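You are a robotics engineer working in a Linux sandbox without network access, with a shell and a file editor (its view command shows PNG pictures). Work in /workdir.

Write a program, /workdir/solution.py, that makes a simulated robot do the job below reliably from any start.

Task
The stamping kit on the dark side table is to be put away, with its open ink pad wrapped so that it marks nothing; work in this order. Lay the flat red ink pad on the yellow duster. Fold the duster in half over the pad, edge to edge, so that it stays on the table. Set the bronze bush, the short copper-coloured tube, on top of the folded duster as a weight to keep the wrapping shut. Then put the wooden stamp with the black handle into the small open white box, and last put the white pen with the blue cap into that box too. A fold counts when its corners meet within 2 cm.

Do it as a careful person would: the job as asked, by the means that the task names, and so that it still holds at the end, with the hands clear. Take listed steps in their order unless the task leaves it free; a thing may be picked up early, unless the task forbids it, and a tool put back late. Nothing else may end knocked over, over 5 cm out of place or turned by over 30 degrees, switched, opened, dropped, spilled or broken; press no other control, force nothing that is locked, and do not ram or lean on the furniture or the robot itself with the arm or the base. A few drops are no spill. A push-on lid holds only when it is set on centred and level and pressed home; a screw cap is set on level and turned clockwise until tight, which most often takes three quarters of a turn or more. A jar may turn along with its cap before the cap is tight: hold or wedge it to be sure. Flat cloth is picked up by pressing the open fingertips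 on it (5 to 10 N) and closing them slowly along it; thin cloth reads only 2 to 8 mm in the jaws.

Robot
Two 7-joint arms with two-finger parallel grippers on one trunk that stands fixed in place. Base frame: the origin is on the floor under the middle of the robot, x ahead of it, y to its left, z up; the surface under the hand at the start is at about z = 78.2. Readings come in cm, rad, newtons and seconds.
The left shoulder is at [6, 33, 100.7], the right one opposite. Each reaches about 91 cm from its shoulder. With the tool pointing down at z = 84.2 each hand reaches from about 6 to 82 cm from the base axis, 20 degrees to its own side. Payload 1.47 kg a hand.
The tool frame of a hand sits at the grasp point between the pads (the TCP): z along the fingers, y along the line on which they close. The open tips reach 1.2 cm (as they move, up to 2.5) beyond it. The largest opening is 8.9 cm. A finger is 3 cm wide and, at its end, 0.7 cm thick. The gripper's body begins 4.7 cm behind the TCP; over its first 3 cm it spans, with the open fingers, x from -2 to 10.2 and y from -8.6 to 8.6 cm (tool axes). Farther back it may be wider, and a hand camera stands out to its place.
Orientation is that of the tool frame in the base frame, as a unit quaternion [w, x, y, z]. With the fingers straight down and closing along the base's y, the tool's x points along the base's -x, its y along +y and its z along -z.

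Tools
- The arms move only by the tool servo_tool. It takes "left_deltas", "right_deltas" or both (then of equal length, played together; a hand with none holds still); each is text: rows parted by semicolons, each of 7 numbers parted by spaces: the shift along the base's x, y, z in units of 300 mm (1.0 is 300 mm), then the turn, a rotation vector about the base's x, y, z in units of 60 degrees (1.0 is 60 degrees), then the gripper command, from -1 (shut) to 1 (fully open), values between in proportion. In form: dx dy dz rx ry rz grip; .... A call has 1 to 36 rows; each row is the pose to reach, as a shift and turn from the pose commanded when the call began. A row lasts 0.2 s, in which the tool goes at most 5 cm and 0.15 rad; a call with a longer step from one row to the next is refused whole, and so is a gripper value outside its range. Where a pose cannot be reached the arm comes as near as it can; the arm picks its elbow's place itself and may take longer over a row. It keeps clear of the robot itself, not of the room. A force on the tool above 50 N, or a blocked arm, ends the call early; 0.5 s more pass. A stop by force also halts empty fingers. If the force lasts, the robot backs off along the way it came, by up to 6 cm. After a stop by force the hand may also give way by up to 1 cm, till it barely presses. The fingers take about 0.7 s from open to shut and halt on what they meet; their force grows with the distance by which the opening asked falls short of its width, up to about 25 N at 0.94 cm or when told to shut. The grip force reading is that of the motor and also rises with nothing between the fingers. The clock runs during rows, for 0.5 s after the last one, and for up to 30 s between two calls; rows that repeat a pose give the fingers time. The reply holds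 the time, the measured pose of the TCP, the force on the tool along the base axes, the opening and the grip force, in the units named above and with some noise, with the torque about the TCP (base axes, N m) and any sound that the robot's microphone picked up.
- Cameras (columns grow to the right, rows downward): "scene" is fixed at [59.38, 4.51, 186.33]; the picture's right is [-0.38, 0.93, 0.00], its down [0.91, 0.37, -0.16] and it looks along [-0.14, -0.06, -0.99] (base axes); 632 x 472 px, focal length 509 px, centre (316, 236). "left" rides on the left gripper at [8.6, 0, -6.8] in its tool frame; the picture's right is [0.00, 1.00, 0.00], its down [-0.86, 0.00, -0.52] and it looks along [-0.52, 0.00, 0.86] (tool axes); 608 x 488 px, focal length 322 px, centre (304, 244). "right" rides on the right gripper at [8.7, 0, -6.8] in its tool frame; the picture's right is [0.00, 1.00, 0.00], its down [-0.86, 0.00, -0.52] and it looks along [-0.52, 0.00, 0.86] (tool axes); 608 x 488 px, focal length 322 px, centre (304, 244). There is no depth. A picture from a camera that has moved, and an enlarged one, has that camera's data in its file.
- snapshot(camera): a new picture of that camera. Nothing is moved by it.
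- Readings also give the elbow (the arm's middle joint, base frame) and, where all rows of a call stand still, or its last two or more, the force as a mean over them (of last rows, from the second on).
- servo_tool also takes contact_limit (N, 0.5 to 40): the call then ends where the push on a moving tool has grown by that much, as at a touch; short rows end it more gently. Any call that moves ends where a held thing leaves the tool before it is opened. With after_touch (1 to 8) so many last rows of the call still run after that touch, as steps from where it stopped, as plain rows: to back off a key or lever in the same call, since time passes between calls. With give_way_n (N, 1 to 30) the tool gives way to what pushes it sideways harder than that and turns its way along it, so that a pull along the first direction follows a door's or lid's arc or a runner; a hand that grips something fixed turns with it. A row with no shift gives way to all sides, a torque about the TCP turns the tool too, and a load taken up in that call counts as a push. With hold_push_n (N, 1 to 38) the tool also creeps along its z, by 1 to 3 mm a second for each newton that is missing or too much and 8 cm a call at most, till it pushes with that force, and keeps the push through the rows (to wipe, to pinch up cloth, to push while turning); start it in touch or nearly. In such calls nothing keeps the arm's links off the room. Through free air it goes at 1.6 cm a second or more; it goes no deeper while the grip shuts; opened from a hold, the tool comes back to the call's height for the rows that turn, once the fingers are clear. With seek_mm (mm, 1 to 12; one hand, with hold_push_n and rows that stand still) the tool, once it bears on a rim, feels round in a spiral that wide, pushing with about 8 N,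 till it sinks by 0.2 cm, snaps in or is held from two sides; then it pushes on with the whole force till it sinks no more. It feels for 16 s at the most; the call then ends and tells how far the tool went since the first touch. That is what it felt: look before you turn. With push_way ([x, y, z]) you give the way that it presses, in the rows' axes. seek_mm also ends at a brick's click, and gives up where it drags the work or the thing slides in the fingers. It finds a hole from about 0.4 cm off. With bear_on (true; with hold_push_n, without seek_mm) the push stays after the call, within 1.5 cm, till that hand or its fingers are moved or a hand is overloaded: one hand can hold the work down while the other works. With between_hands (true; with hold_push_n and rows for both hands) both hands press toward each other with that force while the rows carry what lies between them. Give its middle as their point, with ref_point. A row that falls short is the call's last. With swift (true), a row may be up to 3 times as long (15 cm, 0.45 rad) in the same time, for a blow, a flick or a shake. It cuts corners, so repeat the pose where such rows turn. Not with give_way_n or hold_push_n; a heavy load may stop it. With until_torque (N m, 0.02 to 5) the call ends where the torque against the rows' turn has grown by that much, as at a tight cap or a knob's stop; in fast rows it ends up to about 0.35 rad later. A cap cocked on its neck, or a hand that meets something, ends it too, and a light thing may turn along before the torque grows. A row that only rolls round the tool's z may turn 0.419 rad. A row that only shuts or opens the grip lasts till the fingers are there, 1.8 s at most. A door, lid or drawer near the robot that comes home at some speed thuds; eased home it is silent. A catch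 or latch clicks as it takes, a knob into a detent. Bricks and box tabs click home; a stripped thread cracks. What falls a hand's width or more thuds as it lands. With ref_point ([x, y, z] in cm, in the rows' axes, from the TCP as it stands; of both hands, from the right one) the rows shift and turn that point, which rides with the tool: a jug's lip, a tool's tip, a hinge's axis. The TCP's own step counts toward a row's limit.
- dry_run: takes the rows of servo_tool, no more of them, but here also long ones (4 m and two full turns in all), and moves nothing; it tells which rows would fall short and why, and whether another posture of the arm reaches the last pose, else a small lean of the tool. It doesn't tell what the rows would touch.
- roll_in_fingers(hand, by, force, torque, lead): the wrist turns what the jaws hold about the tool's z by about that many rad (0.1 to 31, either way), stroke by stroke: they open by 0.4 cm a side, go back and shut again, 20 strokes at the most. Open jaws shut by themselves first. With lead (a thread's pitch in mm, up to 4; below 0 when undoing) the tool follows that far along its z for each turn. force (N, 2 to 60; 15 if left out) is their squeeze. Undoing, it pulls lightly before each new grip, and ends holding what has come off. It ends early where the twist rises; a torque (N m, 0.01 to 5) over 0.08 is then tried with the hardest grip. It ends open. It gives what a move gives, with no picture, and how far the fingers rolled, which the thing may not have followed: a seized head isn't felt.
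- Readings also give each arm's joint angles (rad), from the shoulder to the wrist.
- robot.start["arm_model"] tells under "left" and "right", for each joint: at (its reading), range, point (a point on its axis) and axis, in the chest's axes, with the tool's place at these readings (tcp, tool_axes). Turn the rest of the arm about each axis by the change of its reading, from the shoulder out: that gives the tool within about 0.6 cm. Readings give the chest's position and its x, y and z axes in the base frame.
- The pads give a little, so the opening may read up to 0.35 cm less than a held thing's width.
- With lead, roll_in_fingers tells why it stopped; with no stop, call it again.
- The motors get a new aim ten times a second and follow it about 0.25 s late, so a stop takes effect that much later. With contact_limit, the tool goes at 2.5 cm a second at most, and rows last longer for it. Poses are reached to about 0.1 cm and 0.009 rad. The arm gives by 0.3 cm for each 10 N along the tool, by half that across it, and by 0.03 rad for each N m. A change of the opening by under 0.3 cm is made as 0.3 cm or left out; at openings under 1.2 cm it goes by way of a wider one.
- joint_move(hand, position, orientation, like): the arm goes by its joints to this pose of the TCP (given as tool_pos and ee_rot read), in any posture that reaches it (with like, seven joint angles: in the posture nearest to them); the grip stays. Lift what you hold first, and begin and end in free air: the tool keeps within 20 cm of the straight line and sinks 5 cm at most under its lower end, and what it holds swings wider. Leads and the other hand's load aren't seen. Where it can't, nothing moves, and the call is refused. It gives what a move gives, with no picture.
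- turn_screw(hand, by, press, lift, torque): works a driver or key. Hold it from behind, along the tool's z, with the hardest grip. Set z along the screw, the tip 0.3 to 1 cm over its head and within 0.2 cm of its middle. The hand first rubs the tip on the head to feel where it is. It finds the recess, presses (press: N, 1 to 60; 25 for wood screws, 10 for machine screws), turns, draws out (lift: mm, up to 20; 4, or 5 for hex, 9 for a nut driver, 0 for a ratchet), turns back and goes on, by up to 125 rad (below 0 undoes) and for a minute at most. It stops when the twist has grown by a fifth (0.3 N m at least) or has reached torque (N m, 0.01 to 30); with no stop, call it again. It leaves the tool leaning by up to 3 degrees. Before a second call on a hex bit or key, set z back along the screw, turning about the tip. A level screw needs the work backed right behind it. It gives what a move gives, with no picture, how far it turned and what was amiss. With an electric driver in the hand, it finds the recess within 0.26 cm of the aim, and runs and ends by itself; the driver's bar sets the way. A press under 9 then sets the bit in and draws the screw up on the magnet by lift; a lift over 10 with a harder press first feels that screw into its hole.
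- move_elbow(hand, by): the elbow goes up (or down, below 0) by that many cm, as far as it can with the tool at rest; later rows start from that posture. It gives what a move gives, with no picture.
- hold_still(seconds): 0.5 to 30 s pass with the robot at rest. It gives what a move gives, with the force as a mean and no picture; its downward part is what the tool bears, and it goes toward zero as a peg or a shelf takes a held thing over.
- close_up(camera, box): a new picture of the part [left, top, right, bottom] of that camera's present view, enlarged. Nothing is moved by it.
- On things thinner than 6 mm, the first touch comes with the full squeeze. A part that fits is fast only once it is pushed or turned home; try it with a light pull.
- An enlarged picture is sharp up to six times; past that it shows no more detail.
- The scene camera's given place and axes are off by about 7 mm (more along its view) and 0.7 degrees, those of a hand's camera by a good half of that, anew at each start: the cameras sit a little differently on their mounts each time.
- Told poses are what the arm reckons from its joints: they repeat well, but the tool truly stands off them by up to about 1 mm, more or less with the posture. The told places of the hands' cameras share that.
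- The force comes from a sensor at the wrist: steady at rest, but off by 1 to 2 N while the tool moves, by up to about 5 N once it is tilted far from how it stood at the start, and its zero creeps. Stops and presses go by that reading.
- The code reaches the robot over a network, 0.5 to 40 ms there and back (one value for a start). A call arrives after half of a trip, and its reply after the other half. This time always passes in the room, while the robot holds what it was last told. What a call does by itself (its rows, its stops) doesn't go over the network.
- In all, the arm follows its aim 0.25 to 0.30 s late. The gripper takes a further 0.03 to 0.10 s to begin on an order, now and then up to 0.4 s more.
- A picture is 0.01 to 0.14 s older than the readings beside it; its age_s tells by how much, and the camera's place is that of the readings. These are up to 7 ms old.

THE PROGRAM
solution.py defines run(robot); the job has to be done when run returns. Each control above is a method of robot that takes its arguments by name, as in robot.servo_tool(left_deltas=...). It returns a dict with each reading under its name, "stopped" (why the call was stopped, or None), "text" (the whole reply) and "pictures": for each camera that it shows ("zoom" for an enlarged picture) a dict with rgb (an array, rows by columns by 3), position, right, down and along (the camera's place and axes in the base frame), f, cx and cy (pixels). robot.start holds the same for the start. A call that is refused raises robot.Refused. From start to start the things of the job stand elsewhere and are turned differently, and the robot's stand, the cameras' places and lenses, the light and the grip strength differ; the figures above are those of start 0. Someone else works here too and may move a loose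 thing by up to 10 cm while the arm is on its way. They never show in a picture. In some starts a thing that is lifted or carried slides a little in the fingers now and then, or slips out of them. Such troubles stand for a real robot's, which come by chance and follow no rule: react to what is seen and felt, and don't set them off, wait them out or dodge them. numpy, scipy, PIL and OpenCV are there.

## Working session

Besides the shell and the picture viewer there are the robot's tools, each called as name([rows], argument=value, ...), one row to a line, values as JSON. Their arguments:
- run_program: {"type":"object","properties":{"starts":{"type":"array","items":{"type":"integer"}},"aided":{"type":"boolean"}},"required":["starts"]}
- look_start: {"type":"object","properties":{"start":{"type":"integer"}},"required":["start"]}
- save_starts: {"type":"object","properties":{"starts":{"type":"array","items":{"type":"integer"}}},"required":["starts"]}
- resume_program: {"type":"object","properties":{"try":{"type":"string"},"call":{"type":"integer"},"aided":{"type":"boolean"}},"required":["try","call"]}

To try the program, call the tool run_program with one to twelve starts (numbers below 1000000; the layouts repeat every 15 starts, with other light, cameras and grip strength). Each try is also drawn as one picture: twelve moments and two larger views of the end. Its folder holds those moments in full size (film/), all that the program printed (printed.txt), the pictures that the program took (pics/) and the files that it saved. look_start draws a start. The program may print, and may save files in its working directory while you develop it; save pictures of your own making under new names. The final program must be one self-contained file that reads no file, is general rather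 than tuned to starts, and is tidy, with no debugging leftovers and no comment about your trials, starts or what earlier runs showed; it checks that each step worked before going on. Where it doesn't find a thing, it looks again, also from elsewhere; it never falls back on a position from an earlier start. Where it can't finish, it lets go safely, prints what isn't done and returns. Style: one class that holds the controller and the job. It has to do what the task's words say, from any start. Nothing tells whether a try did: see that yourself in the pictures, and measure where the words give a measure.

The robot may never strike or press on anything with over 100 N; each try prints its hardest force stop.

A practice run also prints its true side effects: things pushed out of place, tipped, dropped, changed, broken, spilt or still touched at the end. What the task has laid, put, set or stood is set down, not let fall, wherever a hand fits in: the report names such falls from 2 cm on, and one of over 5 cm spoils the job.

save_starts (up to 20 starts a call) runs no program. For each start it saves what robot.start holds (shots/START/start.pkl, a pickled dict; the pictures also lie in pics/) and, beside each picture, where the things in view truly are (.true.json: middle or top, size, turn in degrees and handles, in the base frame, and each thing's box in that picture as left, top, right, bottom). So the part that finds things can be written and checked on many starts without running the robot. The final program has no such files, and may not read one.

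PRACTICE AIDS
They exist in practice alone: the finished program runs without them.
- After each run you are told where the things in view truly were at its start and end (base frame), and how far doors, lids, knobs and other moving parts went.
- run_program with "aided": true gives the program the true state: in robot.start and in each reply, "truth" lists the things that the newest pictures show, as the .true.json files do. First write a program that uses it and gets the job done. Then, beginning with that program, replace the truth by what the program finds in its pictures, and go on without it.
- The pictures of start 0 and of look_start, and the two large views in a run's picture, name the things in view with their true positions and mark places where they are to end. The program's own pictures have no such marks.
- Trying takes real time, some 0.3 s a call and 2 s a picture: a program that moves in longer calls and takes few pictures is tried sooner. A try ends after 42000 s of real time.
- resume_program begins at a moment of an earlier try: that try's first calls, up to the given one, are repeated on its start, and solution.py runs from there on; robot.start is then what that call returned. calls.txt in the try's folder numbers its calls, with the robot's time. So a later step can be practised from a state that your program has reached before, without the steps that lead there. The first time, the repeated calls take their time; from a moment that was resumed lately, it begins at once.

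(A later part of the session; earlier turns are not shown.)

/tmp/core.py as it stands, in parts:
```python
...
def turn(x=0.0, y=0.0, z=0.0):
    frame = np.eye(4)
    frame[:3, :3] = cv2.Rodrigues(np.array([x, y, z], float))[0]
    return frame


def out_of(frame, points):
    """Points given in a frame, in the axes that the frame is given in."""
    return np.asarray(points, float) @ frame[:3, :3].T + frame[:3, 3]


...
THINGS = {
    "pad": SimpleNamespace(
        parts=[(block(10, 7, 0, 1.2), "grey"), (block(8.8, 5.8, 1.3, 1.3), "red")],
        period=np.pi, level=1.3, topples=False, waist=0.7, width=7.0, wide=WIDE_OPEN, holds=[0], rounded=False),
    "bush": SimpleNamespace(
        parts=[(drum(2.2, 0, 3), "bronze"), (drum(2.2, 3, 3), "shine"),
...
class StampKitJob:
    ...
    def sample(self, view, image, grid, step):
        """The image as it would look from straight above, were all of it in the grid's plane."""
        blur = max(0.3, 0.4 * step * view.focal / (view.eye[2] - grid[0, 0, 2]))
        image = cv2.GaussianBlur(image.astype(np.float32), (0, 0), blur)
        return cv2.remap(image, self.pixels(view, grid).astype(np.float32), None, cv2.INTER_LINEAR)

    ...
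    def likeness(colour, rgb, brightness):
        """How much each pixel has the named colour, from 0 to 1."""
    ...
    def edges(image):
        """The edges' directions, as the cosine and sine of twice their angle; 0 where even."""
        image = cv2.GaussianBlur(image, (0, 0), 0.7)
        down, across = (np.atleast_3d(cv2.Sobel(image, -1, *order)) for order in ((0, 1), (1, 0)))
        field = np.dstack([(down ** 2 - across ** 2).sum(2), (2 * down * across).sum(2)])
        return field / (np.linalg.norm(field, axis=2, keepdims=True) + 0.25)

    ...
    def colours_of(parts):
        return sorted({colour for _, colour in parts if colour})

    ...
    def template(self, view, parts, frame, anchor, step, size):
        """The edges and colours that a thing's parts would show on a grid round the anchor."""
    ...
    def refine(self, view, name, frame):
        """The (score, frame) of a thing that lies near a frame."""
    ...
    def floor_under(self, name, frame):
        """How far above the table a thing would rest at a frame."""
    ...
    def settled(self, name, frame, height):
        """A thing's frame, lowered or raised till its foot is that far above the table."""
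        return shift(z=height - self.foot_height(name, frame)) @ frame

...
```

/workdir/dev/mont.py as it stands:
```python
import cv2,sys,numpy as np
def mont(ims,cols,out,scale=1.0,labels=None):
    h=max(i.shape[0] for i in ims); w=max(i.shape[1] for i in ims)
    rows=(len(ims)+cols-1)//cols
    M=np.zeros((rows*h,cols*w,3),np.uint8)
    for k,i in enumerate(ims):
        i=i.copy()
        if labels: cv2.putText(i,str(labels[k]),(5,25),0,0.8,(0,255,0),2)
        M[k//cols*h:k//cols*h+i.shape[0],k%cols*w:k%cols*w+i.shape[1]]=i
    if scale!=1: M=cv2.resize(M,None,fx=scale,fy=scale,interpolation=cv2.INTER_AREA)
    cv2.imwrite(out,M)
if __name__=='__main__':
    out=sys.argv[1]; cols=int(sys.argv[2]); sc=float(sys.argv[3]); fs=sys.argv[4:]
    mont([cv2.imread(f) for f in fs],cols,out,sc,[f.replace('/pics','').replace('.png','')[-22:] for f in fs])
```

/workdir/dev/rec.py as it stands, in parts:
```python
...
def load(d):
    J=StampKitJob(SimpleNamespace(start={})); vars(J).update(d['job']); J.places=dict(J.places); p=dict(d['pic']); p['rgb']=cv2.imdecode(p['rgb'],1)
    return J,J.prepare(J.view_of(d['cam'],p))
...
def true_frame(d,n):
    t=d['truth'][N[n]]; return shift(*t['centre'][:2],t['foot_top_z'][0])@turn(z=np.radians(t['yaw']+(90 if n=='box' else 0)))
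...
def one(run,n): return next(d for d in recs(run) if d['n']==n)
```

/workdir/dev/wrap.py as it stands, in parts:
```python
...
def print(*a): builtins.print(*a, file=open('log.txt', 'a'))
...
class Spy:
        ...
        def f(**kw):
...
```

```bash
cd /workdir && for s in 10 7 12 4 11 2; do echo == $s; grep -E "STEP|Trying|Not done|job is|let go|Error|Trace" runs/011_start$s/log.txt | cut -c1-190; grep CLOTH runs/011_start$s/log.txt | tail -1; done
```

```text
== 10
STEP 15 30.7 move the pen aside cpu 0.9
Trying to move the pen aside: the pen is no longer where it was
STEP 27 59.7 move the pen aside cpu 1.0
  let go pen [62.05 16.84 81.44  3.41 -0.01 -0.  ] foot -0.34 tilt 60
STEP 47 93.0 draw the duster clear cpu 0.2
STEP 58 119.4 lay the pad on the duster cpu 0.0
  let go pad [53.62 -1.13 81.03  4.61 -0.   -0.  ] foot 0.06 tilt 0
STEP 78 156.0 fold the duster over the pad cpu 0.0
STEP 100 195.1 set the bush on the duster cpu 0.0
  let go bush [53.62 -1.46 83.45 -0.1   0.01  0.  ] foot 1.36 tilt 0
STEP 122 233.8 put the stamp into the box cpu 0.0
  let go stamp [ 76.92 -31.23  86.6   -5.88   0.14   0.06] foot 0.26 tilt 0
STEP 144 286.1 put the pen into the box cpu 0.0
  let go pen [66.59 -1.56 81.49  4.2   0.01  0.  ] foot -0.34 tilt 57
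STEP 164 323.4 put the pen into the box cpu 0.0
  let go pen [ 74.16 -17.44  81.53  -2.08   0.01   0.  ] foot -0.34 tilt 60
STEP 184 358.1 put the pen into the box cpu 0.0
  let go pen [ 77.65 -35.57  85.65  -2.13   0.15   0.01] foot 3.46 tilt 54
The job is done.
  CLOTH seen L [-0.1 -0.2  0.9] R [0.2 0.3 1. ] gap 0.93 1.06 top 1.5
== 7
STEP 16 29.7 move the pen aside cpu 0.7
  let go pen [ 55.98 -24.88  80.61  -2.67  -0.     0.  ] foot -0.08 tilt 0
STEP 36 72.4 draw the duster clear cpu 0.1
STEP 47 95.7 lay the pad on the duster cpu 0.0
  let go pad [55.14 -3.13 80.14  1.58  0.   -0.01] foot 0.02 tilt 0
STEP 67 124.2 fold the duster over the pad cpu 0.0
STEP 89 164.1 set the bush on the duster cpu 0.0
  let go bush [54.61 -3.23 82.83 -3.11  0.    0.  ] foot 1.42 tilt 0
STEP 111 199.9 put the stamp into the box cpu 0.0
  let go stamp [ 76.14 -21.66  85.95  -0.99   0.14   0.04] foot 0.32 tilt 7
STEP 131 240.5 put the pen into the box cpu 0.0
Trying to put the pen into the box: stopped in row 14 (right hand): the held thing left the tool; the commanded pose is now the measured one
STEP 145 277.9 put the pen into the box cpu 0.0
  let go pen [ 77.82 -28.14  81.83  -0.44   0.13  -0.06] foot 0.92 tilt 86
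The job is done.
  CLOTH seen L [ 0.1 -0.2  0.9] R [0.3 0.4 0.9] gap 0.93 1.03 top 1.4
== 12
STEP 15 29.9 draw the duster clear cpu 0.1
STEP 26 57.8 lay the pad on the duster cpu 0.0
  let go pad [49.43  0.93 81.14  4.79  0.01  0.  ] foot 0.0 tilt 0
STEP 47 94.8 fold the duster over the pad cpu 0.0
STEP 69 135.1 set the bush on the duster cpu 0.0
  let go bush [49.38  0.9  83.55 -3.04  0.    0.  ] foot 1.4 tilt 0
STEP 90 167.8 put the stamp into the box cpu 0.0
  let go stamp [ 70.3  -32.77  86.67  -1.99   0.26  -0.14] foot 0.3 tilt 1
STEP 111 213.8 put the pen into the box cpu 0.0
  let go pen [ 71.55 -27.31  82.29  -5.72   0.    -0.01] foot 0.6 tilt 1
The job is done.
  CLOTH seen L [-0.2 -0.2  0.9] R [0.1 0.3 0.9] gap 0.94 0.95 top 1.5
== 4
STEP 16 29.8 draw the duster clear cpu 0.2
STEP 27 60.1 lay the pad on the duster cpu 0.0
  let go pad [50.79  6.41 80.07  4.82  0.   -0.01] foot 0.03 tilt 0
STEP 47 96.1 fold the duster over the pad cpu 0.0
STEP 69 138.6 set the bush on the duster cpu 0.0
  let go bush [50.81  6.39 82.56 -3.06  0.    0.  ] foot 1.33 tilt 1
STEP 90 175.3 put the stamp into the box cpu 0.0
  let go stamp [ 68.14 -13.78  85.69  -0.05  -0.     0.  ] foot 0.33 tilt 0
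STEP 112 229.3 put the pen into the box cpu 0.0
Trying to put the pen into the box: stopped in row 3 (right hand): the held thing left the tool; the commanded pose is now the measured one
STEP 127 254.3 put the pen into the box cpu 0.0
Trying to put the pen into the box: stopped in row 3 (right hand): the held thing left the tool; the commanded pose is now the measured one
STEP 146 288.1 put the pen into the box cpu 0.0
Trying to put the pen into the box: no hand can get at the pen
STEP 147 288.1 put the pen into the box cpu 0.0
Trying to put the pen into the box: no hand can get at the pen
STEP 148 288.1 put the pen into the box cpu 0.0
Trying to put the pen into the box: no hand can get at the pen
STEP 149 288.1 put the pen into the box cpu 0.0
Trying to put the pen into the box: no hand can get at the pen
STEP 150 288.1 put the pen into the box cpu 0.0
Not done: put the pen into the box
  CLOTH seen L [ 0.  -0.1  0.9] R [0.1 0.4 0.9] gap 0.91 0.99 top 1.5
== 11
STEP 17 31.4 move the bush aside cpu 2.2
  let go bush [ 36.47 -15.75  80.29  -4.72   0.     0.  ] foot -0.08 tilt 0
STEP 40 81.1 move the pen aside cpu 0.7
  let go pen [36.12  2.27 79.82  4.33  0.    0.  ] foot -0.08 tilt 1
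STEP 60 116.7 draw the duster clear cpu 0.0
STEP 71 138.8 lay the pad on the duster cpu 0.0
  let go pad [50.48 -5.6  79.68  4.69  0.   -0.  ] foot 0.02 tilt 0
STEP 92 178.0 fold the duster over the pad cpu 0.0
STEP 114 219.8 set the bush on the duster cpu 0.0
  let go bush [50.17 -5.85 81.76 -3.17  0.    0.  ] foot 1.42 tilt 0
STEP 135 253.0 put the stamp into the box cpu 0.0
  let go stamp [ 60.53 -33.43  84.96  -3.27  -0.01   0.  ] foot 0.32 tilt 1
STEP 155 300.8 put the pen into the box cpu 0.0
  let go pen [ 66.02 -31.98  80.88  -0.67  -0.    -0.  ] foot 0.82 tilt 18
STEP 190 368.7 set the bush on the duster cpu 0.0
Trying to set the bush on the duster: no hand can get at the bush
STEP 207 406.3 set the bush on the duster cpu 0.0
Trying to set the bush on the duster: no hand can get at the bush
STEP 225 450.6 set the bush on the duster cpu 0.0
Trying to set the bush on the duster: no hand can get at the bush
STEP 237 480.2 set the bush on the duster cpu 0.0
Trying to set the bush on the duster: no hand can get at the bush
STEP 251 515.4 set the bush on the duster cpu 0.0
Trying to set the bush on the duster: no hand can get at the bush
STEP 266 551.4 set the bush on the duster cpu 0.0
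Not done: set the bush on the duster; put the pen into the box
  CLOTH seen L [0.2 0.  0.9] R [0.1 0.5 0.9] gap 0.92 1.03 top 1.4
== 2
STEP 17 30.8 lay the pad on the duster cpu 0.0
Trying to lay the pad on the duster: the pad is no longer where it was
STEP 28 54.5 lay the pad on the duster cpu 0.0
  let go pad [ 48.97 -11.96  79.78   1.45  -0.    -0.01] foot 0.02 tilt 0
STEP 48 85.5 fold the duster over the pad cpu 0.0
STEP 70 126.9 set the bush on the duster cpu 0.0
  let go bush [ 49.17 -12.33  82.25  -0.65   0.01   0.  ] foot 1.42 tilt 0
STEP 90 161.4 put the stamp into the box cpu 0.0
Trying to put the stamp into the box: the stamp is no longer where it was
STEP 101 188.7 put the stamp into the box cpu 0.0
Trying to put the stamp into the box: the stamp is no longer where it was
STEP 112 215.9 put the stamp into the box cpu 0.0
Trying to put the stamp into the box: the stamp is no longer where it was
STEP 118 235.1 put the stamp into the box cpu 0.0
Trying to put the stamp into the box: the stamp is no longer where it was
STEP 129 262.4 put the stamp into the box cpu 0.0
Trying to put the stamp into the box: the stamp is no longer where it was
STEP 140 290.1 put the stamp into the box cpu 0.0
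Trying to put the stamp into the box: the stamp is no longer where it was
STEP 151 318.1 put the stamp into the box cpu 0.0
Not done: put the stamp into the box; put the pen into the box
  CLOTH seen L [0.  0.  0.9] R [0.2 0.7 1.7] gap 0.90 1.85 top 1.7
```

```bash
cd /workdir && sed -n '/STEP 112/,/STEP 147/p' runs/011_start4/log.txt | cut -c1-200; cat runs/011_start4/printed.txt | tail -20; echo; sed -n '/STEP 131/,/STEP 145/p' runs/011_start7/log.txt | cut -c1-200
```

```text
STEP 112 229.3 put the pen into the box cpu 0.0
  grasp pen ('right', array([44.77, 24.24, 80.94,  0.19,  0.08,  0.12])) cpu 0.5
      . 113 236.3 r [44.79 24.24 12.97] w 2.83 F [0.0, -0.1, -0.1] el [25.61, -17.7, 117.09] q7 -2.053 
      . 115 238.4 r [44.74 24.3  13.1 ] w 2.83 F [0.1, -0.3, -0.2] el [22.71, -16.12, 118.61] q7 -2.185 
    refine 116 right pen 0.88 err [ 0.07 -0.06  0.15] -0 tilt 0
      . 117 240.1 r [44.78 24.15  6.96] w 2.83 F [-0.1, -0.3, 0.2] el [23.5, -15.6, 117.4] q7 -2.162 
      . 118 242.8 r [44.7  24.07  2.92] w 2.83 F [-0.3, -0.3, 0.1] el [24.28, -15.11, 115.89] q7 -2.147 
    refine 119 right pen 0.75 err [ 0.07 -0.06  0.15] -0 tilt 0
      . 120 244.6 r [44.79 24.19  3.13] w 0.65 F [0.5, 0.3, 2.5] el [24.21, -15.19, 116.09] q7 -2.143 
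    refine 121 scene stamp 0.59 err [-0.15 -0.12  0.03] 1 tilt 0
    search 121 scene stamp 0.59 err [-0.09 -0.1   0.02] -59 tilt 0
      . 122 247.0 r [44.71 24.07  8.46] w 0.0 F [-0.2, -0.3, -0.2] el [23.39, -16.0, 117.91] q7 -2.161 e commanded pose is now the measured one
Trying to put the pen into the box: stopped in row 3 (right hand): the held thing left the tool; the commanded pose is now the measured one
      . 123 248.2 r [44.72 24.07  8.47] w 1.2 F [-0.3, -0.4, -0.1] el [23.39, -16.0, 117.91] q7 -2.161 
      . 124 249.3 r [44.67 24.05 12.98] w 1.2 F [-0.2, -0.2, 0.2] el [22.7, -16.49, 119.01] q7 -2.176 
      . 125 253.3 r [ 22.04 -21.01  31.06] w 1.2 F [-0.2, -0.4, 0.0] el [-13.99, -39.89, 121.7] q7 -2.478 
      . 126 254.3 r [ 22.01 -20.99  31.01] w 1.2 F [-0.1, -0.3, -0.2] el [-13.9, -40.01, 121.71] q7 -2.482 
  duster [50.41  6.19] depths [9.74 9.72] widths [22.38 22.02] area 215
  CLOTH seen L [ 0.  -0.1  0.9] R [0.1 0.4 0.9] gap 0.91 0.99 top 1.5
    refine 127 scene stamp 0.58 err [-0.11 -0.12  0.03] 1 tilt 0
    search 127 scene stamp 0.57 err [-0.09 -0.1   0.02] -59 tilt 0
STEP 127 254.3 put the pen into the box cpu 0.0
  grasp pen ('right', array([44.65, 24.12, 80.95,  0.15,  0.08,  0.12])) cpu 0.6
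      . 128 261.5 r [44.6  24.11 12.9 ] w 2.81 F [-0.2, 0.0, 0.3] el [23.0, -16.18, 118.52] q7 -2.129 
      . 130 263.4 r [44.62 24.17 13.06] w 2.81 F [0.0, -0.5, -0.1] el [21.7, -15.8, 119.21] q7 -2.194 
    refine 131 right pen 0.88 err [ 0.03 -0.04  0.15] -0 tilt 60
      . 132 265.1 r [44.72 23.97  6.89] w 2.81 F [-0.1, -0.3, -0.1] el [22.2, -14.9, 117.9] q7 -2.185 
      . 133 267.9 r [44.7  24.07  3.03] w 2.81 F [-0.1, -0.4, -0.1] el [22.91, -14.31, 116.51] q7 -2.168 
    refine 134 right pen 0.73 err [ 0.11 -0.04  0.15] -0 tilt 60
      . 135 269.9 r [44.67 24.09  3.15] w 0.6 F [-0.8, -1.3, 3.2] el [22.8, -14.19, 116.51] q7 -2.169 
    refine 136 scene stamp 0.57 err [-0.15 -0.12  0.03] 1 tilt 0
    search 136 scene stamp 0.57 err [-0.09 -0.1   0.02] -59 tilt 0
      . 137 276.9 r [ 69.29 -11.82  13.82] w 0.44 F [0.0, -0.6, -0.3] el [26.51, -27.81, 121.61] q7 -2.396 
      . 138 278.0 r [ 73.42 -11.24  13.89] w 0.44 F [-0.2, -0.3, -0.3] el [30.01, -26.59, 117.11] q7 -2.414 
    refine 139 scene stamp 0.16 err [-0.27 -1.8   0.03] 1 tilt 0
    search 139 scene stamp 0.27 err [11.06  6.32 -2.73] -86 tilt 0 TIPPED
    refine 140 right pen 0.58 err [ 0.   -0.01  0.2 ] -1 tilt 64
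    refine 140 right box 0.82 err [-0.07 -0.    0.07] -1 tilt 0
      . 141 281.2 r [ 73.4  -11.28  13.92] w 0.44 F [-0.4, -0.5, 0.0] el [29.78, -26.69, 117.5] q7 -2.396 
      . 142 282.1 r [ 73.48 -11.2   13.93] w 0.44 F [-0.4, -0.6, 0.2] el [29.89, -26.68, 117.2] q7 -2.391 
      . 143 283.1 r [ 73.53 -11.19  12.77] w 0.0 F [0.1, -0.1, 0.1] el [29.99, -26.7, 117.09] q7 -2.389 e commanded pose is now the measured one
Trying to put the pen into the box: stopped in row 3 (right hand): the held thing left the tool; the commanded pose is now the measured one
      . 144 287.1 r [ 21.96 -21.05  31.  ] w 0.0 F [-0.2, -0.3, -0.1] el [-14.51, -38.78, 121.5] q7 -2.512 
      . 145 288.1 r [ 22.05 -20.97  31.16] w 0.0 F [-0.2, -0.5, 0.0] el [-14.31, -38.8, 121.7] q7 -2.512 
  duster [50.47  6.28] depths [9.74 9.98] widths [22.04 22.02] area 215
  CLOTH seen L [ 0.  -0.1  0.9] R [0.1 0.4 0.9] gap 0.91 0.99 top 1.5
    refine 146 scene stamp 0.59 err [-0.11 -0.12  0.03] 1 tilt 0
    search 146 scene stamp 0.58 err [-0.17 -0.1   0.02] -59 tilt 0
    refine 146 scene pen -0.37 err [-29.55  35.14  -0.25] 31 tilt 60
    search 146 scene pen 0.61 err [ 9.57 -6.37  0.15] -58 tilt 60
STEP 146 288.1 put the pen into the box cpu 0.0
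  grasp pen None cpu 0.0
  grasp pen None cpu 0.0
Trying to put the pen into the box: no hand can get at the pen
  duster [50.44  6.28] depths [9.62 9.98] widths [22.05 22.02] area 215
  CLOTH seen L [ 0.  -0.1  0.9] R [0.1 0.4 0.9] gap 0.91 0.99 top 1.5
    refine 147 scene stamp 0.58 err [-0.11 -0.12  0.03] 1 tilt 0
    search 147 scene stamp 0.57 err [-0.17 -0.1   0.02] -59 tilt 0
STEP 147 288.1 put the pen into the box cpu 0.0

STEP 131 240.5 put the pen into the box cpu 0.0
  grasp pen ('right', array([ 57.05, -24.31,  80.8 ,  -5.81,   0.13,   0.07])) cpu 0.7
      . 132 251.9 r [ 47.33 -23.35  18.04] w 2.85 F [0.0, 0.1, -0.2] el [3.39, -19.7, 127.21] q7 0.88 
      . 133 255.2 r [ 57.1  -24.3   12.93] w 2.85 F [0.2, 0.2, 0.0] el [14.01, -14.19, 122.39] q7 2.206 
      . 134 256.2 r [ 57.   -24.37  13.05] w 2.85 F [0.1, 0.0, -0.3] el [13.71, -14.12, 122.31] q7 2.206 
    refine 135 right pen 0.90 err [0.08 0.05 0.07] -0 tilt 0
      . 136 257.8 r [ 57.29 -24.19   6.78] w 2.85 F [-0.2, 0.3, 0.0] el [15.71, -13.1, 120.59] q7 2.142 
      . 137 260.5 r [ 57.21 -24.13   2.81] w 2.85 F [0.0, 0.1, -0.1] el [17.0, -12.4, 119.21] q7 2.091 
    refine 138 right pen 0.70 err [ 0.   -0.03  0.07] -0 tilt 0
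      . 139 262.6 r [ 57.38 -24.2    2.9 ] w 0.96 F [1.1, 0.9, 2.2] el [17.21, -12.61, 119.2] q7 2.087 
    refine 140 scene stamp 0.56 err [-0.08  0.03  0.04] 7 tilt 0
    search 140 scene stamp 0.56 err [-0.09  0.    0.03] 67 tilt 0
      . 141 267.2 r [ 60.25 -24.99  14.13] w 0.0 F [0.1, 0.2, -0.3] el [16.31, -17.31, 123.79] q7 1.398 e commanded pose is now the measured one
Trying to put the pen into the box: stopped in row 14 (right hand): the held thing left the tool; the commanded pose is now the measured one
      . 142 275.0 r [ 27.74 -21.65  28.51] w 0.0 F [0.0, 0.0, -0.3] el [-13.51, -31.31, 123.11] q7 -2.049 
      . 143 276.9 r [ 21.96 -20.93  31.04] w 0.0 F [-0.2, 0.1, -0.2] el [-14.8, -37.89, 121.5] q7 -2.536 
      . 144 277.9 r [ 22.04 -21.04  30.95] w 0.0 F [-0.1, 0.1, -0.2] el [-14.7, -37.89, 121.5] q7 -2.539 
  duster [54.85 -3.18] depths [ 9.84 10.08] widths [21.98 22.21] area 219
  CLOTH seen L [ 0.1 -0.2  0.9] R [0.3 0.4 0.9] gap 0.93 1.03 top 1.4
    refine 145 scene stamp 0.56 err [-0.08  0.03  0.04] 7 tilt 0
    search 145 scene stamp 0.57 err [-0.07  0.    0.03] 67 tilt 0
    refine 145 scene pen -0.17 err [-1.62  1.35  0.07] -33 tilt 120
    search 145 scene pen 0.90 err [-0.17 -0.02  0.06] 1 tilt 120
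STEP 145 277.9 put the pen into the box cpu 0.0
```

```bash
cd /workdir && sed -n '/STEP 90/,/STEP 118/p' runs/011_start2/log.txt | cut -c1-200; echo;  sed -n '/STEP 155/,/STEP 207/p' runs/011_start11/log.txt | grep -v '^      \.' | cut -c1-200; cat dev/rec.py
```

```text
STEP 90 161.4 put the stamp into the box cpu 0.0
  grasp pen ('right', array([31.15, -2.86, 80.3 , -1.89,  0.  ,  0.  ])) cpu 1.7
  grasp stamp ('right', array([ 43.23, -41.96,  85.03,  -2.88,   0.  ,   0.  ])) cpu 0.3
      . 91 171.1 r [ 43.52 -38.67  13.  ] w 5.12 F [0.1, 0.0, -0.1] el [5.4, -28.19, 130.1] q7 -0.567 
      . 92 172.1 r [ 43.23 -41.99  13.  ] w 5.12 F [0.1, 0.1, -0.2] el [6.01, -29.0, 130.19] q7 -0.62 
    refine 93 right stamp 0.51 err [0.01 0.02 0.03] 1 tilt 0
    search 93 right stamp 0.51 err [0.01 0.02 0.03] 1 tilt 0
      . 94 174.7 r [ 43.26 -41.85  11.38] w 5.12 F [0.2, -0.1, -0.1] el [6.7, -29.69, 130.31] q7 -0.648 
      . 95 177.7 r [ 43.39 -41.9    7.32] w 5.12 F [0.1, 0.2, -0.1] el [8.79, -31.78, 130.3] q7 -0.599 
    refine 96 right stamp 0.33 err [0.01 0.02 0.03] -1 tilt 0
    search 96 right stamp 0.26 err [  4.3  -12.37  -2.32] 74 tilt 0 TIPPED
Trying to put the stamp into the box: the stamp is no longer where it was
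      . 97 180.6 r [ 43.39 -41.91   7.33] w 6.32 F [0.1, 0.1, 0.1] el [8.79, -31.78, 130.3] q7 -0.613 
      . 98 182.0 r [ 43.36 -41.84  13.02] w 6.32 F [0.1, -0.2, -0.1] el [6.11, -28.81, 130.21] q7 -0.679 
      . 99 187.7 r [ 22.01 -21.05  31.32] w 6.32 F [0.1, 0.0, -0.1] el [-15.41, -36.6, 121.11] q7 -2.583 
      . 100 188.7 r [ 22.04 -21.01  31.32] w 6.32 F [0.0, -0.1, -0.1] el [-15.3, -36.42, 121.2] q7 -2.573 
  duster [ 48.72 -12.12] depths [9.75 9.67] widths [22.36 22.1 ] area 218
  CLOTH seen L [0.  0.  0.9] R [0.2 0.7 1.7] gap 0.90 1.85 top 1.7
    refine 101 scene bush 0.54 err [-0.03  0.08  0.19] 0 tilt 0
    search 101 scene bush 0.54 err [-0.01  0.1   0.18] 0 tilt 0
STEP 101 188.7 put the stamp into the box cpu 0.0
  grasp pen ('right', array([31.15, -2.86, 80.3 , -1.89,  0.  ,  0.  ])) cpu 1.7
  grasp stamp ('right', array([ 43.23, -41.96,  85.03,  -2.88,   0.  ,   0.  ])) cpu 0.3
      . 102 198.4 r [ 43.54 -38.66  12.97] w 5.21 F [0.1, 0.1, -0.1] el [5.49, -28.0, 129.99] q7 -0.567 
      . 103 199.4 r [ 43.24 -41.94  12.98] w 5.21 F [0.0, 0.0, -0.3] el [6.0, -28.79, 130.21] q7 -0.63 
    refine 104 right stamp 0.46 err [0.01 0.02 0.03] 1 tilt 0
    search 104 right stamp 0.45 err [-0.03  0.06  0.03] 1 tilt 0
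      . 105 202.0 r [ 43.29 -41.9   11.38] w 5.21 F [0.2, 0.1, -0.1] el [6.77, -29.68, 130.32] q7 -0.661 
      . 106 204.9 r [ 43.33 -41.83   7.38] w 5.21 F [0.1, -0.1, -0.1] el [8.72, -31.6, 130.32] q7 -0.607 
    refine 107 right stamp 0.27 err [0.09 0.1  0.03] -1 tilt 0
    search 107 right stamp 0.26 err [  4.32 -12.29  -2.32] 72 tilt 0 TIPPED
Trying to put the stamp into the box: the stamp is no longer where it was
      . 108 207.9 r [ 43.34 -41.84   7.39] w 6.4 F [0.1, -0.1, -0.1] el [8.72, -31.6, 130.32] q7 -0.607 
      . 109 209.2 r [ 43.29 -41.84  13.  ] w 6.4 F [0.1, 0.0, -0.2] el [6.11, -28.6, 130.1] q7 -0.675 
      . 110 215.0 r [ 21.99 -21.03  31.32] w 6.4 F [0.2, -0.1, -0.3] el [-15.4, -36.22, 121.1] q7 -2.592 
      . 111 215.9 r [ 21.99 -21.05  31.31] w 6.4 F [0.3, -0.1, 0.0] el [-15.59, -36.21, 121.02] q7 -2.587 
  duster [ 48.78 -12.18] depths [10.07  9.67] widths [22.03 22.22] area 218
  CLOTH seen L [0.  0.  0.9] R [0.2 0.7 1.7] gap 0.90 1.85 top 1.7
    refine 112 scene bush 0.53 err [-0.03  0.08  0.19] 0 tilt 0
    search 112 scene bush 0.53 err [-0.05  0.06  0.18] 0 tilt 0
STEP 112 215.9 put the stamp into the box cpu 0.0
  grasp pen ('right', array([31.15, -2.86, 80.3 , -1.89,  0.  ,  0.  ])) cpu 1.8
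  grasp stamp ('right', array([ 43.23, -41.96,  85.03,  -2.88,   0.  ,   0.  ])) cpu 0.3
      . 113 225.9 r [ 43.67 -38.58  13.  ] w 5.21 F [0.2, 0.1, -0.2] el [5.6, -27.51, 129.99] q7 -0.602 
      . 114 226.9 r [ 43.19 -41.99  13.01] w 5.21 F [0.1, 0.1, -0.3] el [6.2, -28.39, 130.1] q7 -0.648 
    refine 115 right stamp 0.38 err [0.01 0.06 0.03] 1 tilt 0
    search 115 right stamp 0.38 err [-0.03  0.06  0.03] 1 tilt 0
Trying to put the stamp into the box: the stamp is no longer where it was
      . 116 234.2 r [ 21.95 -21.03  31.28] w 5.21 F [0.4, 0.2, -0.2] el [-15.6, -36.28, 120.9] q7 -2.592 
      . 117 235.1 r [ 22.   -20.94  31.29] w 5.21 F [0.3, 0.0, -0.2] el [-15.4, -36.18, 121.11] q7 -2.588 
  duster [ 48.72 -12.09] depths [9.77 9.67] widths [22.36 22.22] area 218
  CLOTH seen L [0.  0.  0.9] R [0.2 0.7 1.7] gap 0.90 1.85 top 1.7
    refine 118 scene bush 0.54 err [-0.03  0.08  0.19] 0 tilt 0
    search 118 scene bush 0.54 err [-0.01  0.1   0.18] 0 tilt 0
STEP 118 235.1 put the stamp into the box cpu 0.0

STEP 155 300.8 put the pen into the box cpu 0.0
  grasp pen ('right', array([36.04,  2.19, 79.8 , -1.96,  0.  ,  0.  ])) cpu 0.8
    refine 158 right pen 0.92 err [ 0.04 -0.13  0.16] -0 tilt 0
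    refine 161 right pen 0.89 err [-0.04 -0.17  0.16] -0 tilt 0
    refine 163 scene bush 0.49 err [ 0.05 -0.04  0.19] 0 tilt 0
    search 163 scene bush 0.49 err [ 0.05 -0.04  0.18] 0 tilt 0
    refine 167 scene box 0.52 err [ 0.02 -0.13  0.08] 0 tilt 0
    search 167 scene box 0.52 err [ 0.02 -0.13  0.08] 0 tilt 0
    refine 167 scene bush 0.50 err [ 0.05 -0.04  0.19] 0 tilt 0
    search 167 scene bush 0.49 err [ 0.05 -0.04  0.18] 0 tilt 0
    refine 167 scene stamp 0.22 err [-1.19 -0.24  0.04] 2 tilt 0
    search 167 scene stamp 0.43 err [12.26  4.59  0.03] -54 tilt 0
    refine 168 right pen 0.76 err [ 0.02 -0.15  0.1 ] 0 tilt 17
    refine 168 right box 0.82 err [ 0.02 -0.13  0.08] 0 tilt 0
  let go pen [ 66.02 -31.98  80.88  -0.67  -0.    -0.  ] foot 0.82 tilt 18
  duster [49.79 -5.81] depths [9.5  9.88] widths [22.45 22.22] area 221
  CLOTH seen L [0.2 0.  0.9] R [0.1 0.5 0.9] gap 0.92 1.03 top 1.4
    refine 177 scene bush 0.50 err [ 0.05 -0.04  0.19] 0 tilt 0
    search 177 scene bush 0.59 err [ 10.28 -24.5   -0.32] 0 tilt 0 TIPPED
    refine 177 scene pen 0.33 err [-0.13 -0.3   0.16] -2 tilt 60
    search 177 scene pen 0.35 err [ 0.96  5.53 -0.24] 31 tilt 60
    refine 180 right pen 0.30 err [-0.19 -0.13  0.16] -0 tilt 60
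    search 180 right pen 0.36 err [-27.96   5.93  -0.24] -50 tilt 60
    refine 183 right pen 0.35 err [-0.11 -0.13  0.16] -0 tilt 60
    search 183 right pen 0.37 err [-27.68  -8.75  -0.24] -51 tilt 60
    refine 186 right pen 0.00 err [-0.28 -1.63  0.16] 2 tilt 60
    search 186 right pen 0.48 err [-41.5   42.41  -0.24] -55 tilt 60
    refine 190 right pen -0.28 err [1.79 2.53 0.16] 6 tilt 60
    search 190 right pen 0.62 err [ 7.56  4.63 -0.24] 31 tilt 60
STEP 190 368.7 set the bush on the duster cpu 0.0
  grasp bush None cpu 0.0
  grasp bush None cpu 0.0
Trying to set the bush on the duster: no hand can get at the bush
  duster [49.82 -5.81] depths [ 9.5 10. ] widths [22.44 22.22] area 220
  CLOTH seen L [0.2 0.  0.9] R [0.1 0.5 0.9] gap 0.92 1.03 top 1.4
    refine 193 scene pen 0.23 err [ 5.76  4.91 -0.24] 32 tilt 60
    search 193 scene pen 0.36 err [-0.06 -0.2   0.16] -0 tilt 60
    refine 197 right pen 0.05 err [ 5.56  5.39 -0.24] 33 tilt 60
    search 197 right pen 0.35 err [-25.36  -0.27  -0.24] -47 tilt 60
    refine 200 right pen -0.02 err [ 5.56  6.63 -0.24] 30 tilt 60
    search 200 right pen 0.37 err [-0.14 -0.16  0.16] -0 tilt 60
    refine 203 right pen 0.00 err [ 8.32  2.95 -0.24] 26 tilt 60
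    search 203 right pen 0.47 err [-41.5   42.27  -0.24] -55 tilt 60
    refine 207 right pen 0.59 err [ 7.24  4.71 -0.24] 32 tilt 60
    search 207 right pen 0.63 err [ 2.34 44.45 -0.24] 45 tilt 60
STEP 207 406.3 set the bush on the duster cpu 0.0
import sys,pickle,glob; sys.path[:0]=['/workdir/dev','/tmp']
from core import *
from mont import mont
np.set_printoptions(precision=2,suppress=True,linewidth=200)
N={'pad':'red ink pad','bush':'bronze bush','stamp':'paid stamp','pen':'ballpoint pen','box':'small white box'}
def recs(pat):
    for f in sorted(glob.glob(f'/workdir/runs/{pat}/data.pkl')):
        fh=open(f,'rb')
        while True:
            try: d=pickle.load(fh)
            except EOFError: break
            d['run']=f.split('/')[-2]; yield d
def load(d):
    J=StampKitJob(SimpleNamespace(start={})); vars(J).update(d['job']); J.places=dict(J.places); p=dict(d['pic']); p['rgb']=cv2.imdecode(p['rgb'],1)
    return J,J.prepare(J.view_of(d['cam'],p))
def crop(J,v,c,half,size=300,gamma=.7):
    px=J.pixels(v,np.array(c,float)); k=v.focal/np.linalg.norm(v.eye-c)*half; h=size/2
    M=np.array([[h/k,0,h-px[0]*h/k],[0,h/k,h-px[1]*h/k]])
    return (255*(cv2.warpAffine(v.rgb[...,::-1].copy(),M,(size,size))/255.)**gamma).astype(np.uint8)
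def true_frame(d,n):
    t=d['truth'][N[n]]; return shift(*t['centre'][:2],t['foot_top_z'][0])@turn(z=np.radians(t['yaw']+(90 if n=='box' else 0)))
def draw(J,v,im,n,F,col):
    for P,_ in THINGS[n].parts: cv2.polylines(im,[cv2.convexHull(J.pixels(v,out_of(F,P)).round().astype(np.int32))],True,col,1)
def one(run,n): return next(d for d in recs(run) if d['n']==n)
```

```bash
cd /workdir && cat dev/mont.py && cat > /tmp/a.py <<'E'
import sys; sys.path.insert(0,'dev')
from rec import *
ims=[]
for run,n in (('011_start2',93),('011_start2',96),('011_start2',115),('011_start11',177),('011_start11',180),('011_start11',183)):
    d=one(run,n); J,v=load(d); ims.append(cv2.resize(v.rgb[...,::-1],(608,488))); print(v.brightness)
cv2.imwrite('/tmp/m.png',np.vstack([np.hstack(ims[:3]),np.hstack(ims[3:])]))
E
python3 /tmp/a.py
```

```text
import cv2,sys,numpy as np
def mont(ims,cols,out,scale=1.0,labels=None):
    h=max(i.shape[0] for i in ims); w=max(i.shape[1] for i in ims)
    rows=(len(ims)+cols-1)//cols
    M=np.zeros((rows*h,cols*w,3),np.uint8)
    for k,i in enumerate(ims):
        i=i.copy()
        if labels: cv2.putText(i,str(labels[k]),(5,25),0,0.8,(0,255,0),2)
        M[k//cols*h:k//cols*h+i.shape[0],k%cols*w:k%cols*w+i.shape[1]]=i
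    if scale!=1: M=cv2.resize(M,None,fx=scale,fy=scale,interpolation=cv2.INTER_AREA)
    cv2.imwrite(out,M)
if __name__=='__main__':
    out=sys.argv[1]; cols=int(sys.argv[2]); sc=float(sys.argv[3]); fs=sys.argv[4:]
    mont([cv2.imread(f) for f in fs],cols,out,sc,[f.replace('/pics','').replace('.png','')[-22:] for f in fs])
97.0
80.0
96.0
57.0
91.0
87.0
```

View /tmp/m.png

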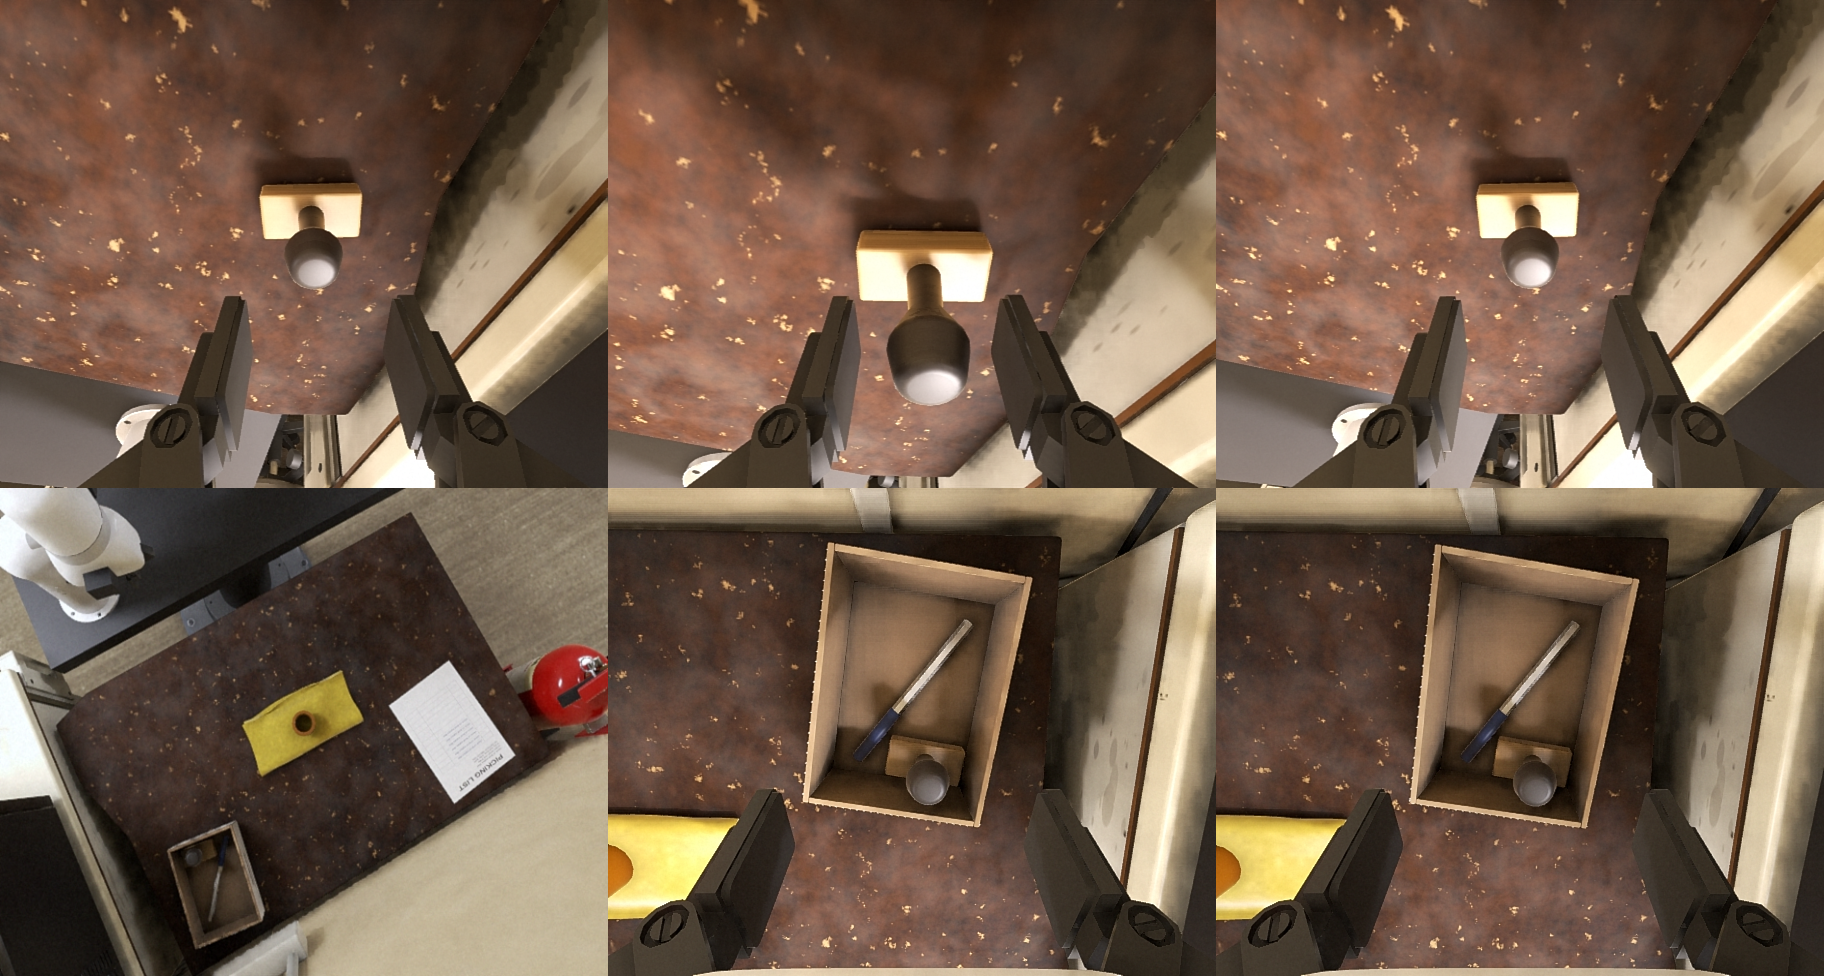

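```bash
cd /workdir && cat > /tmp/a.py <<'E'
import sys; sys.path.insert(0,'dev')
from rec import *
ims=[]
for run,n,name in (('011_start2',93,'stamp'),('011_start2',96,'stamp'),('011_start11',177,'pen'),('011_start11',180,'pen'),('011_start11',177,'bush')):
    d=one(run,n); J,v=load(d); F=true_frame(d,name); F=J.settled(name,F,J.floor_under(name,F))
    if name=='pen': F=max((J.refine(v,name,F@turn(z=a)) for a in (0,np.pi)),key=lambda f:f[0])[1]
    sc,F=J.refine(v,name,F); parts=THINGS[name].parts; anchor=out_of(F,[0,0,THINGS[name].level]); step=.08; size=100
    grid=J.grid(anchor,size*step-1e-6,step); rgb=J.sample(v,v.rgb,grid,step); T=J.template(v,parts,F,anchor,step,size)
    E=J.edges(np.log(rgb+15)); L=[2*J.likeness(c,rgb,v.brightness)-1 for c in J.colours_of(parts)]
    S=np.dstack([E]+L); print(run,n,name,sc,(S*T).sum((0,1)),J.colours_of(parts))
    row=[rgb[...,::-1].astype(np.uint8),np.dstack([np.linalg.norm(E,axis=2)*255]*2+[255*(np.linalg.norm(T[...,:2],axis=2)/np.linalg.norm(T[...,:2],axis=2).max())]).astype(np.uint8)]+[np.dstack([(l+1)*127]*3).astype(np.uint8) for l in L]
    ims+=row
mont(ims,4,'/tmp/m.png',1.3)
E
python3 /tmp/a.py
```

```text
011_start2 93 stamp 0.5166581 [ 0.25  0.13 -0.04  0.17] ['grey', 'wood']
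011_start2 96 stamp 0.33112898 [ 0.24  0.15 -0.07  0.01] ['grey', 'wood']
011_start11 177 pen 0.3433413 [0.02 0.28 0.02 0.02] ['blue', 'white']
011_start11 180 pen 0.3130614 [ 0.02  0.35 -0.03  0.05] ['blue', 'white']
011_start11 177 bush 0.497386 [ 0.18  0.21 -0.04  0.15] ['bronze', 'shine']
```

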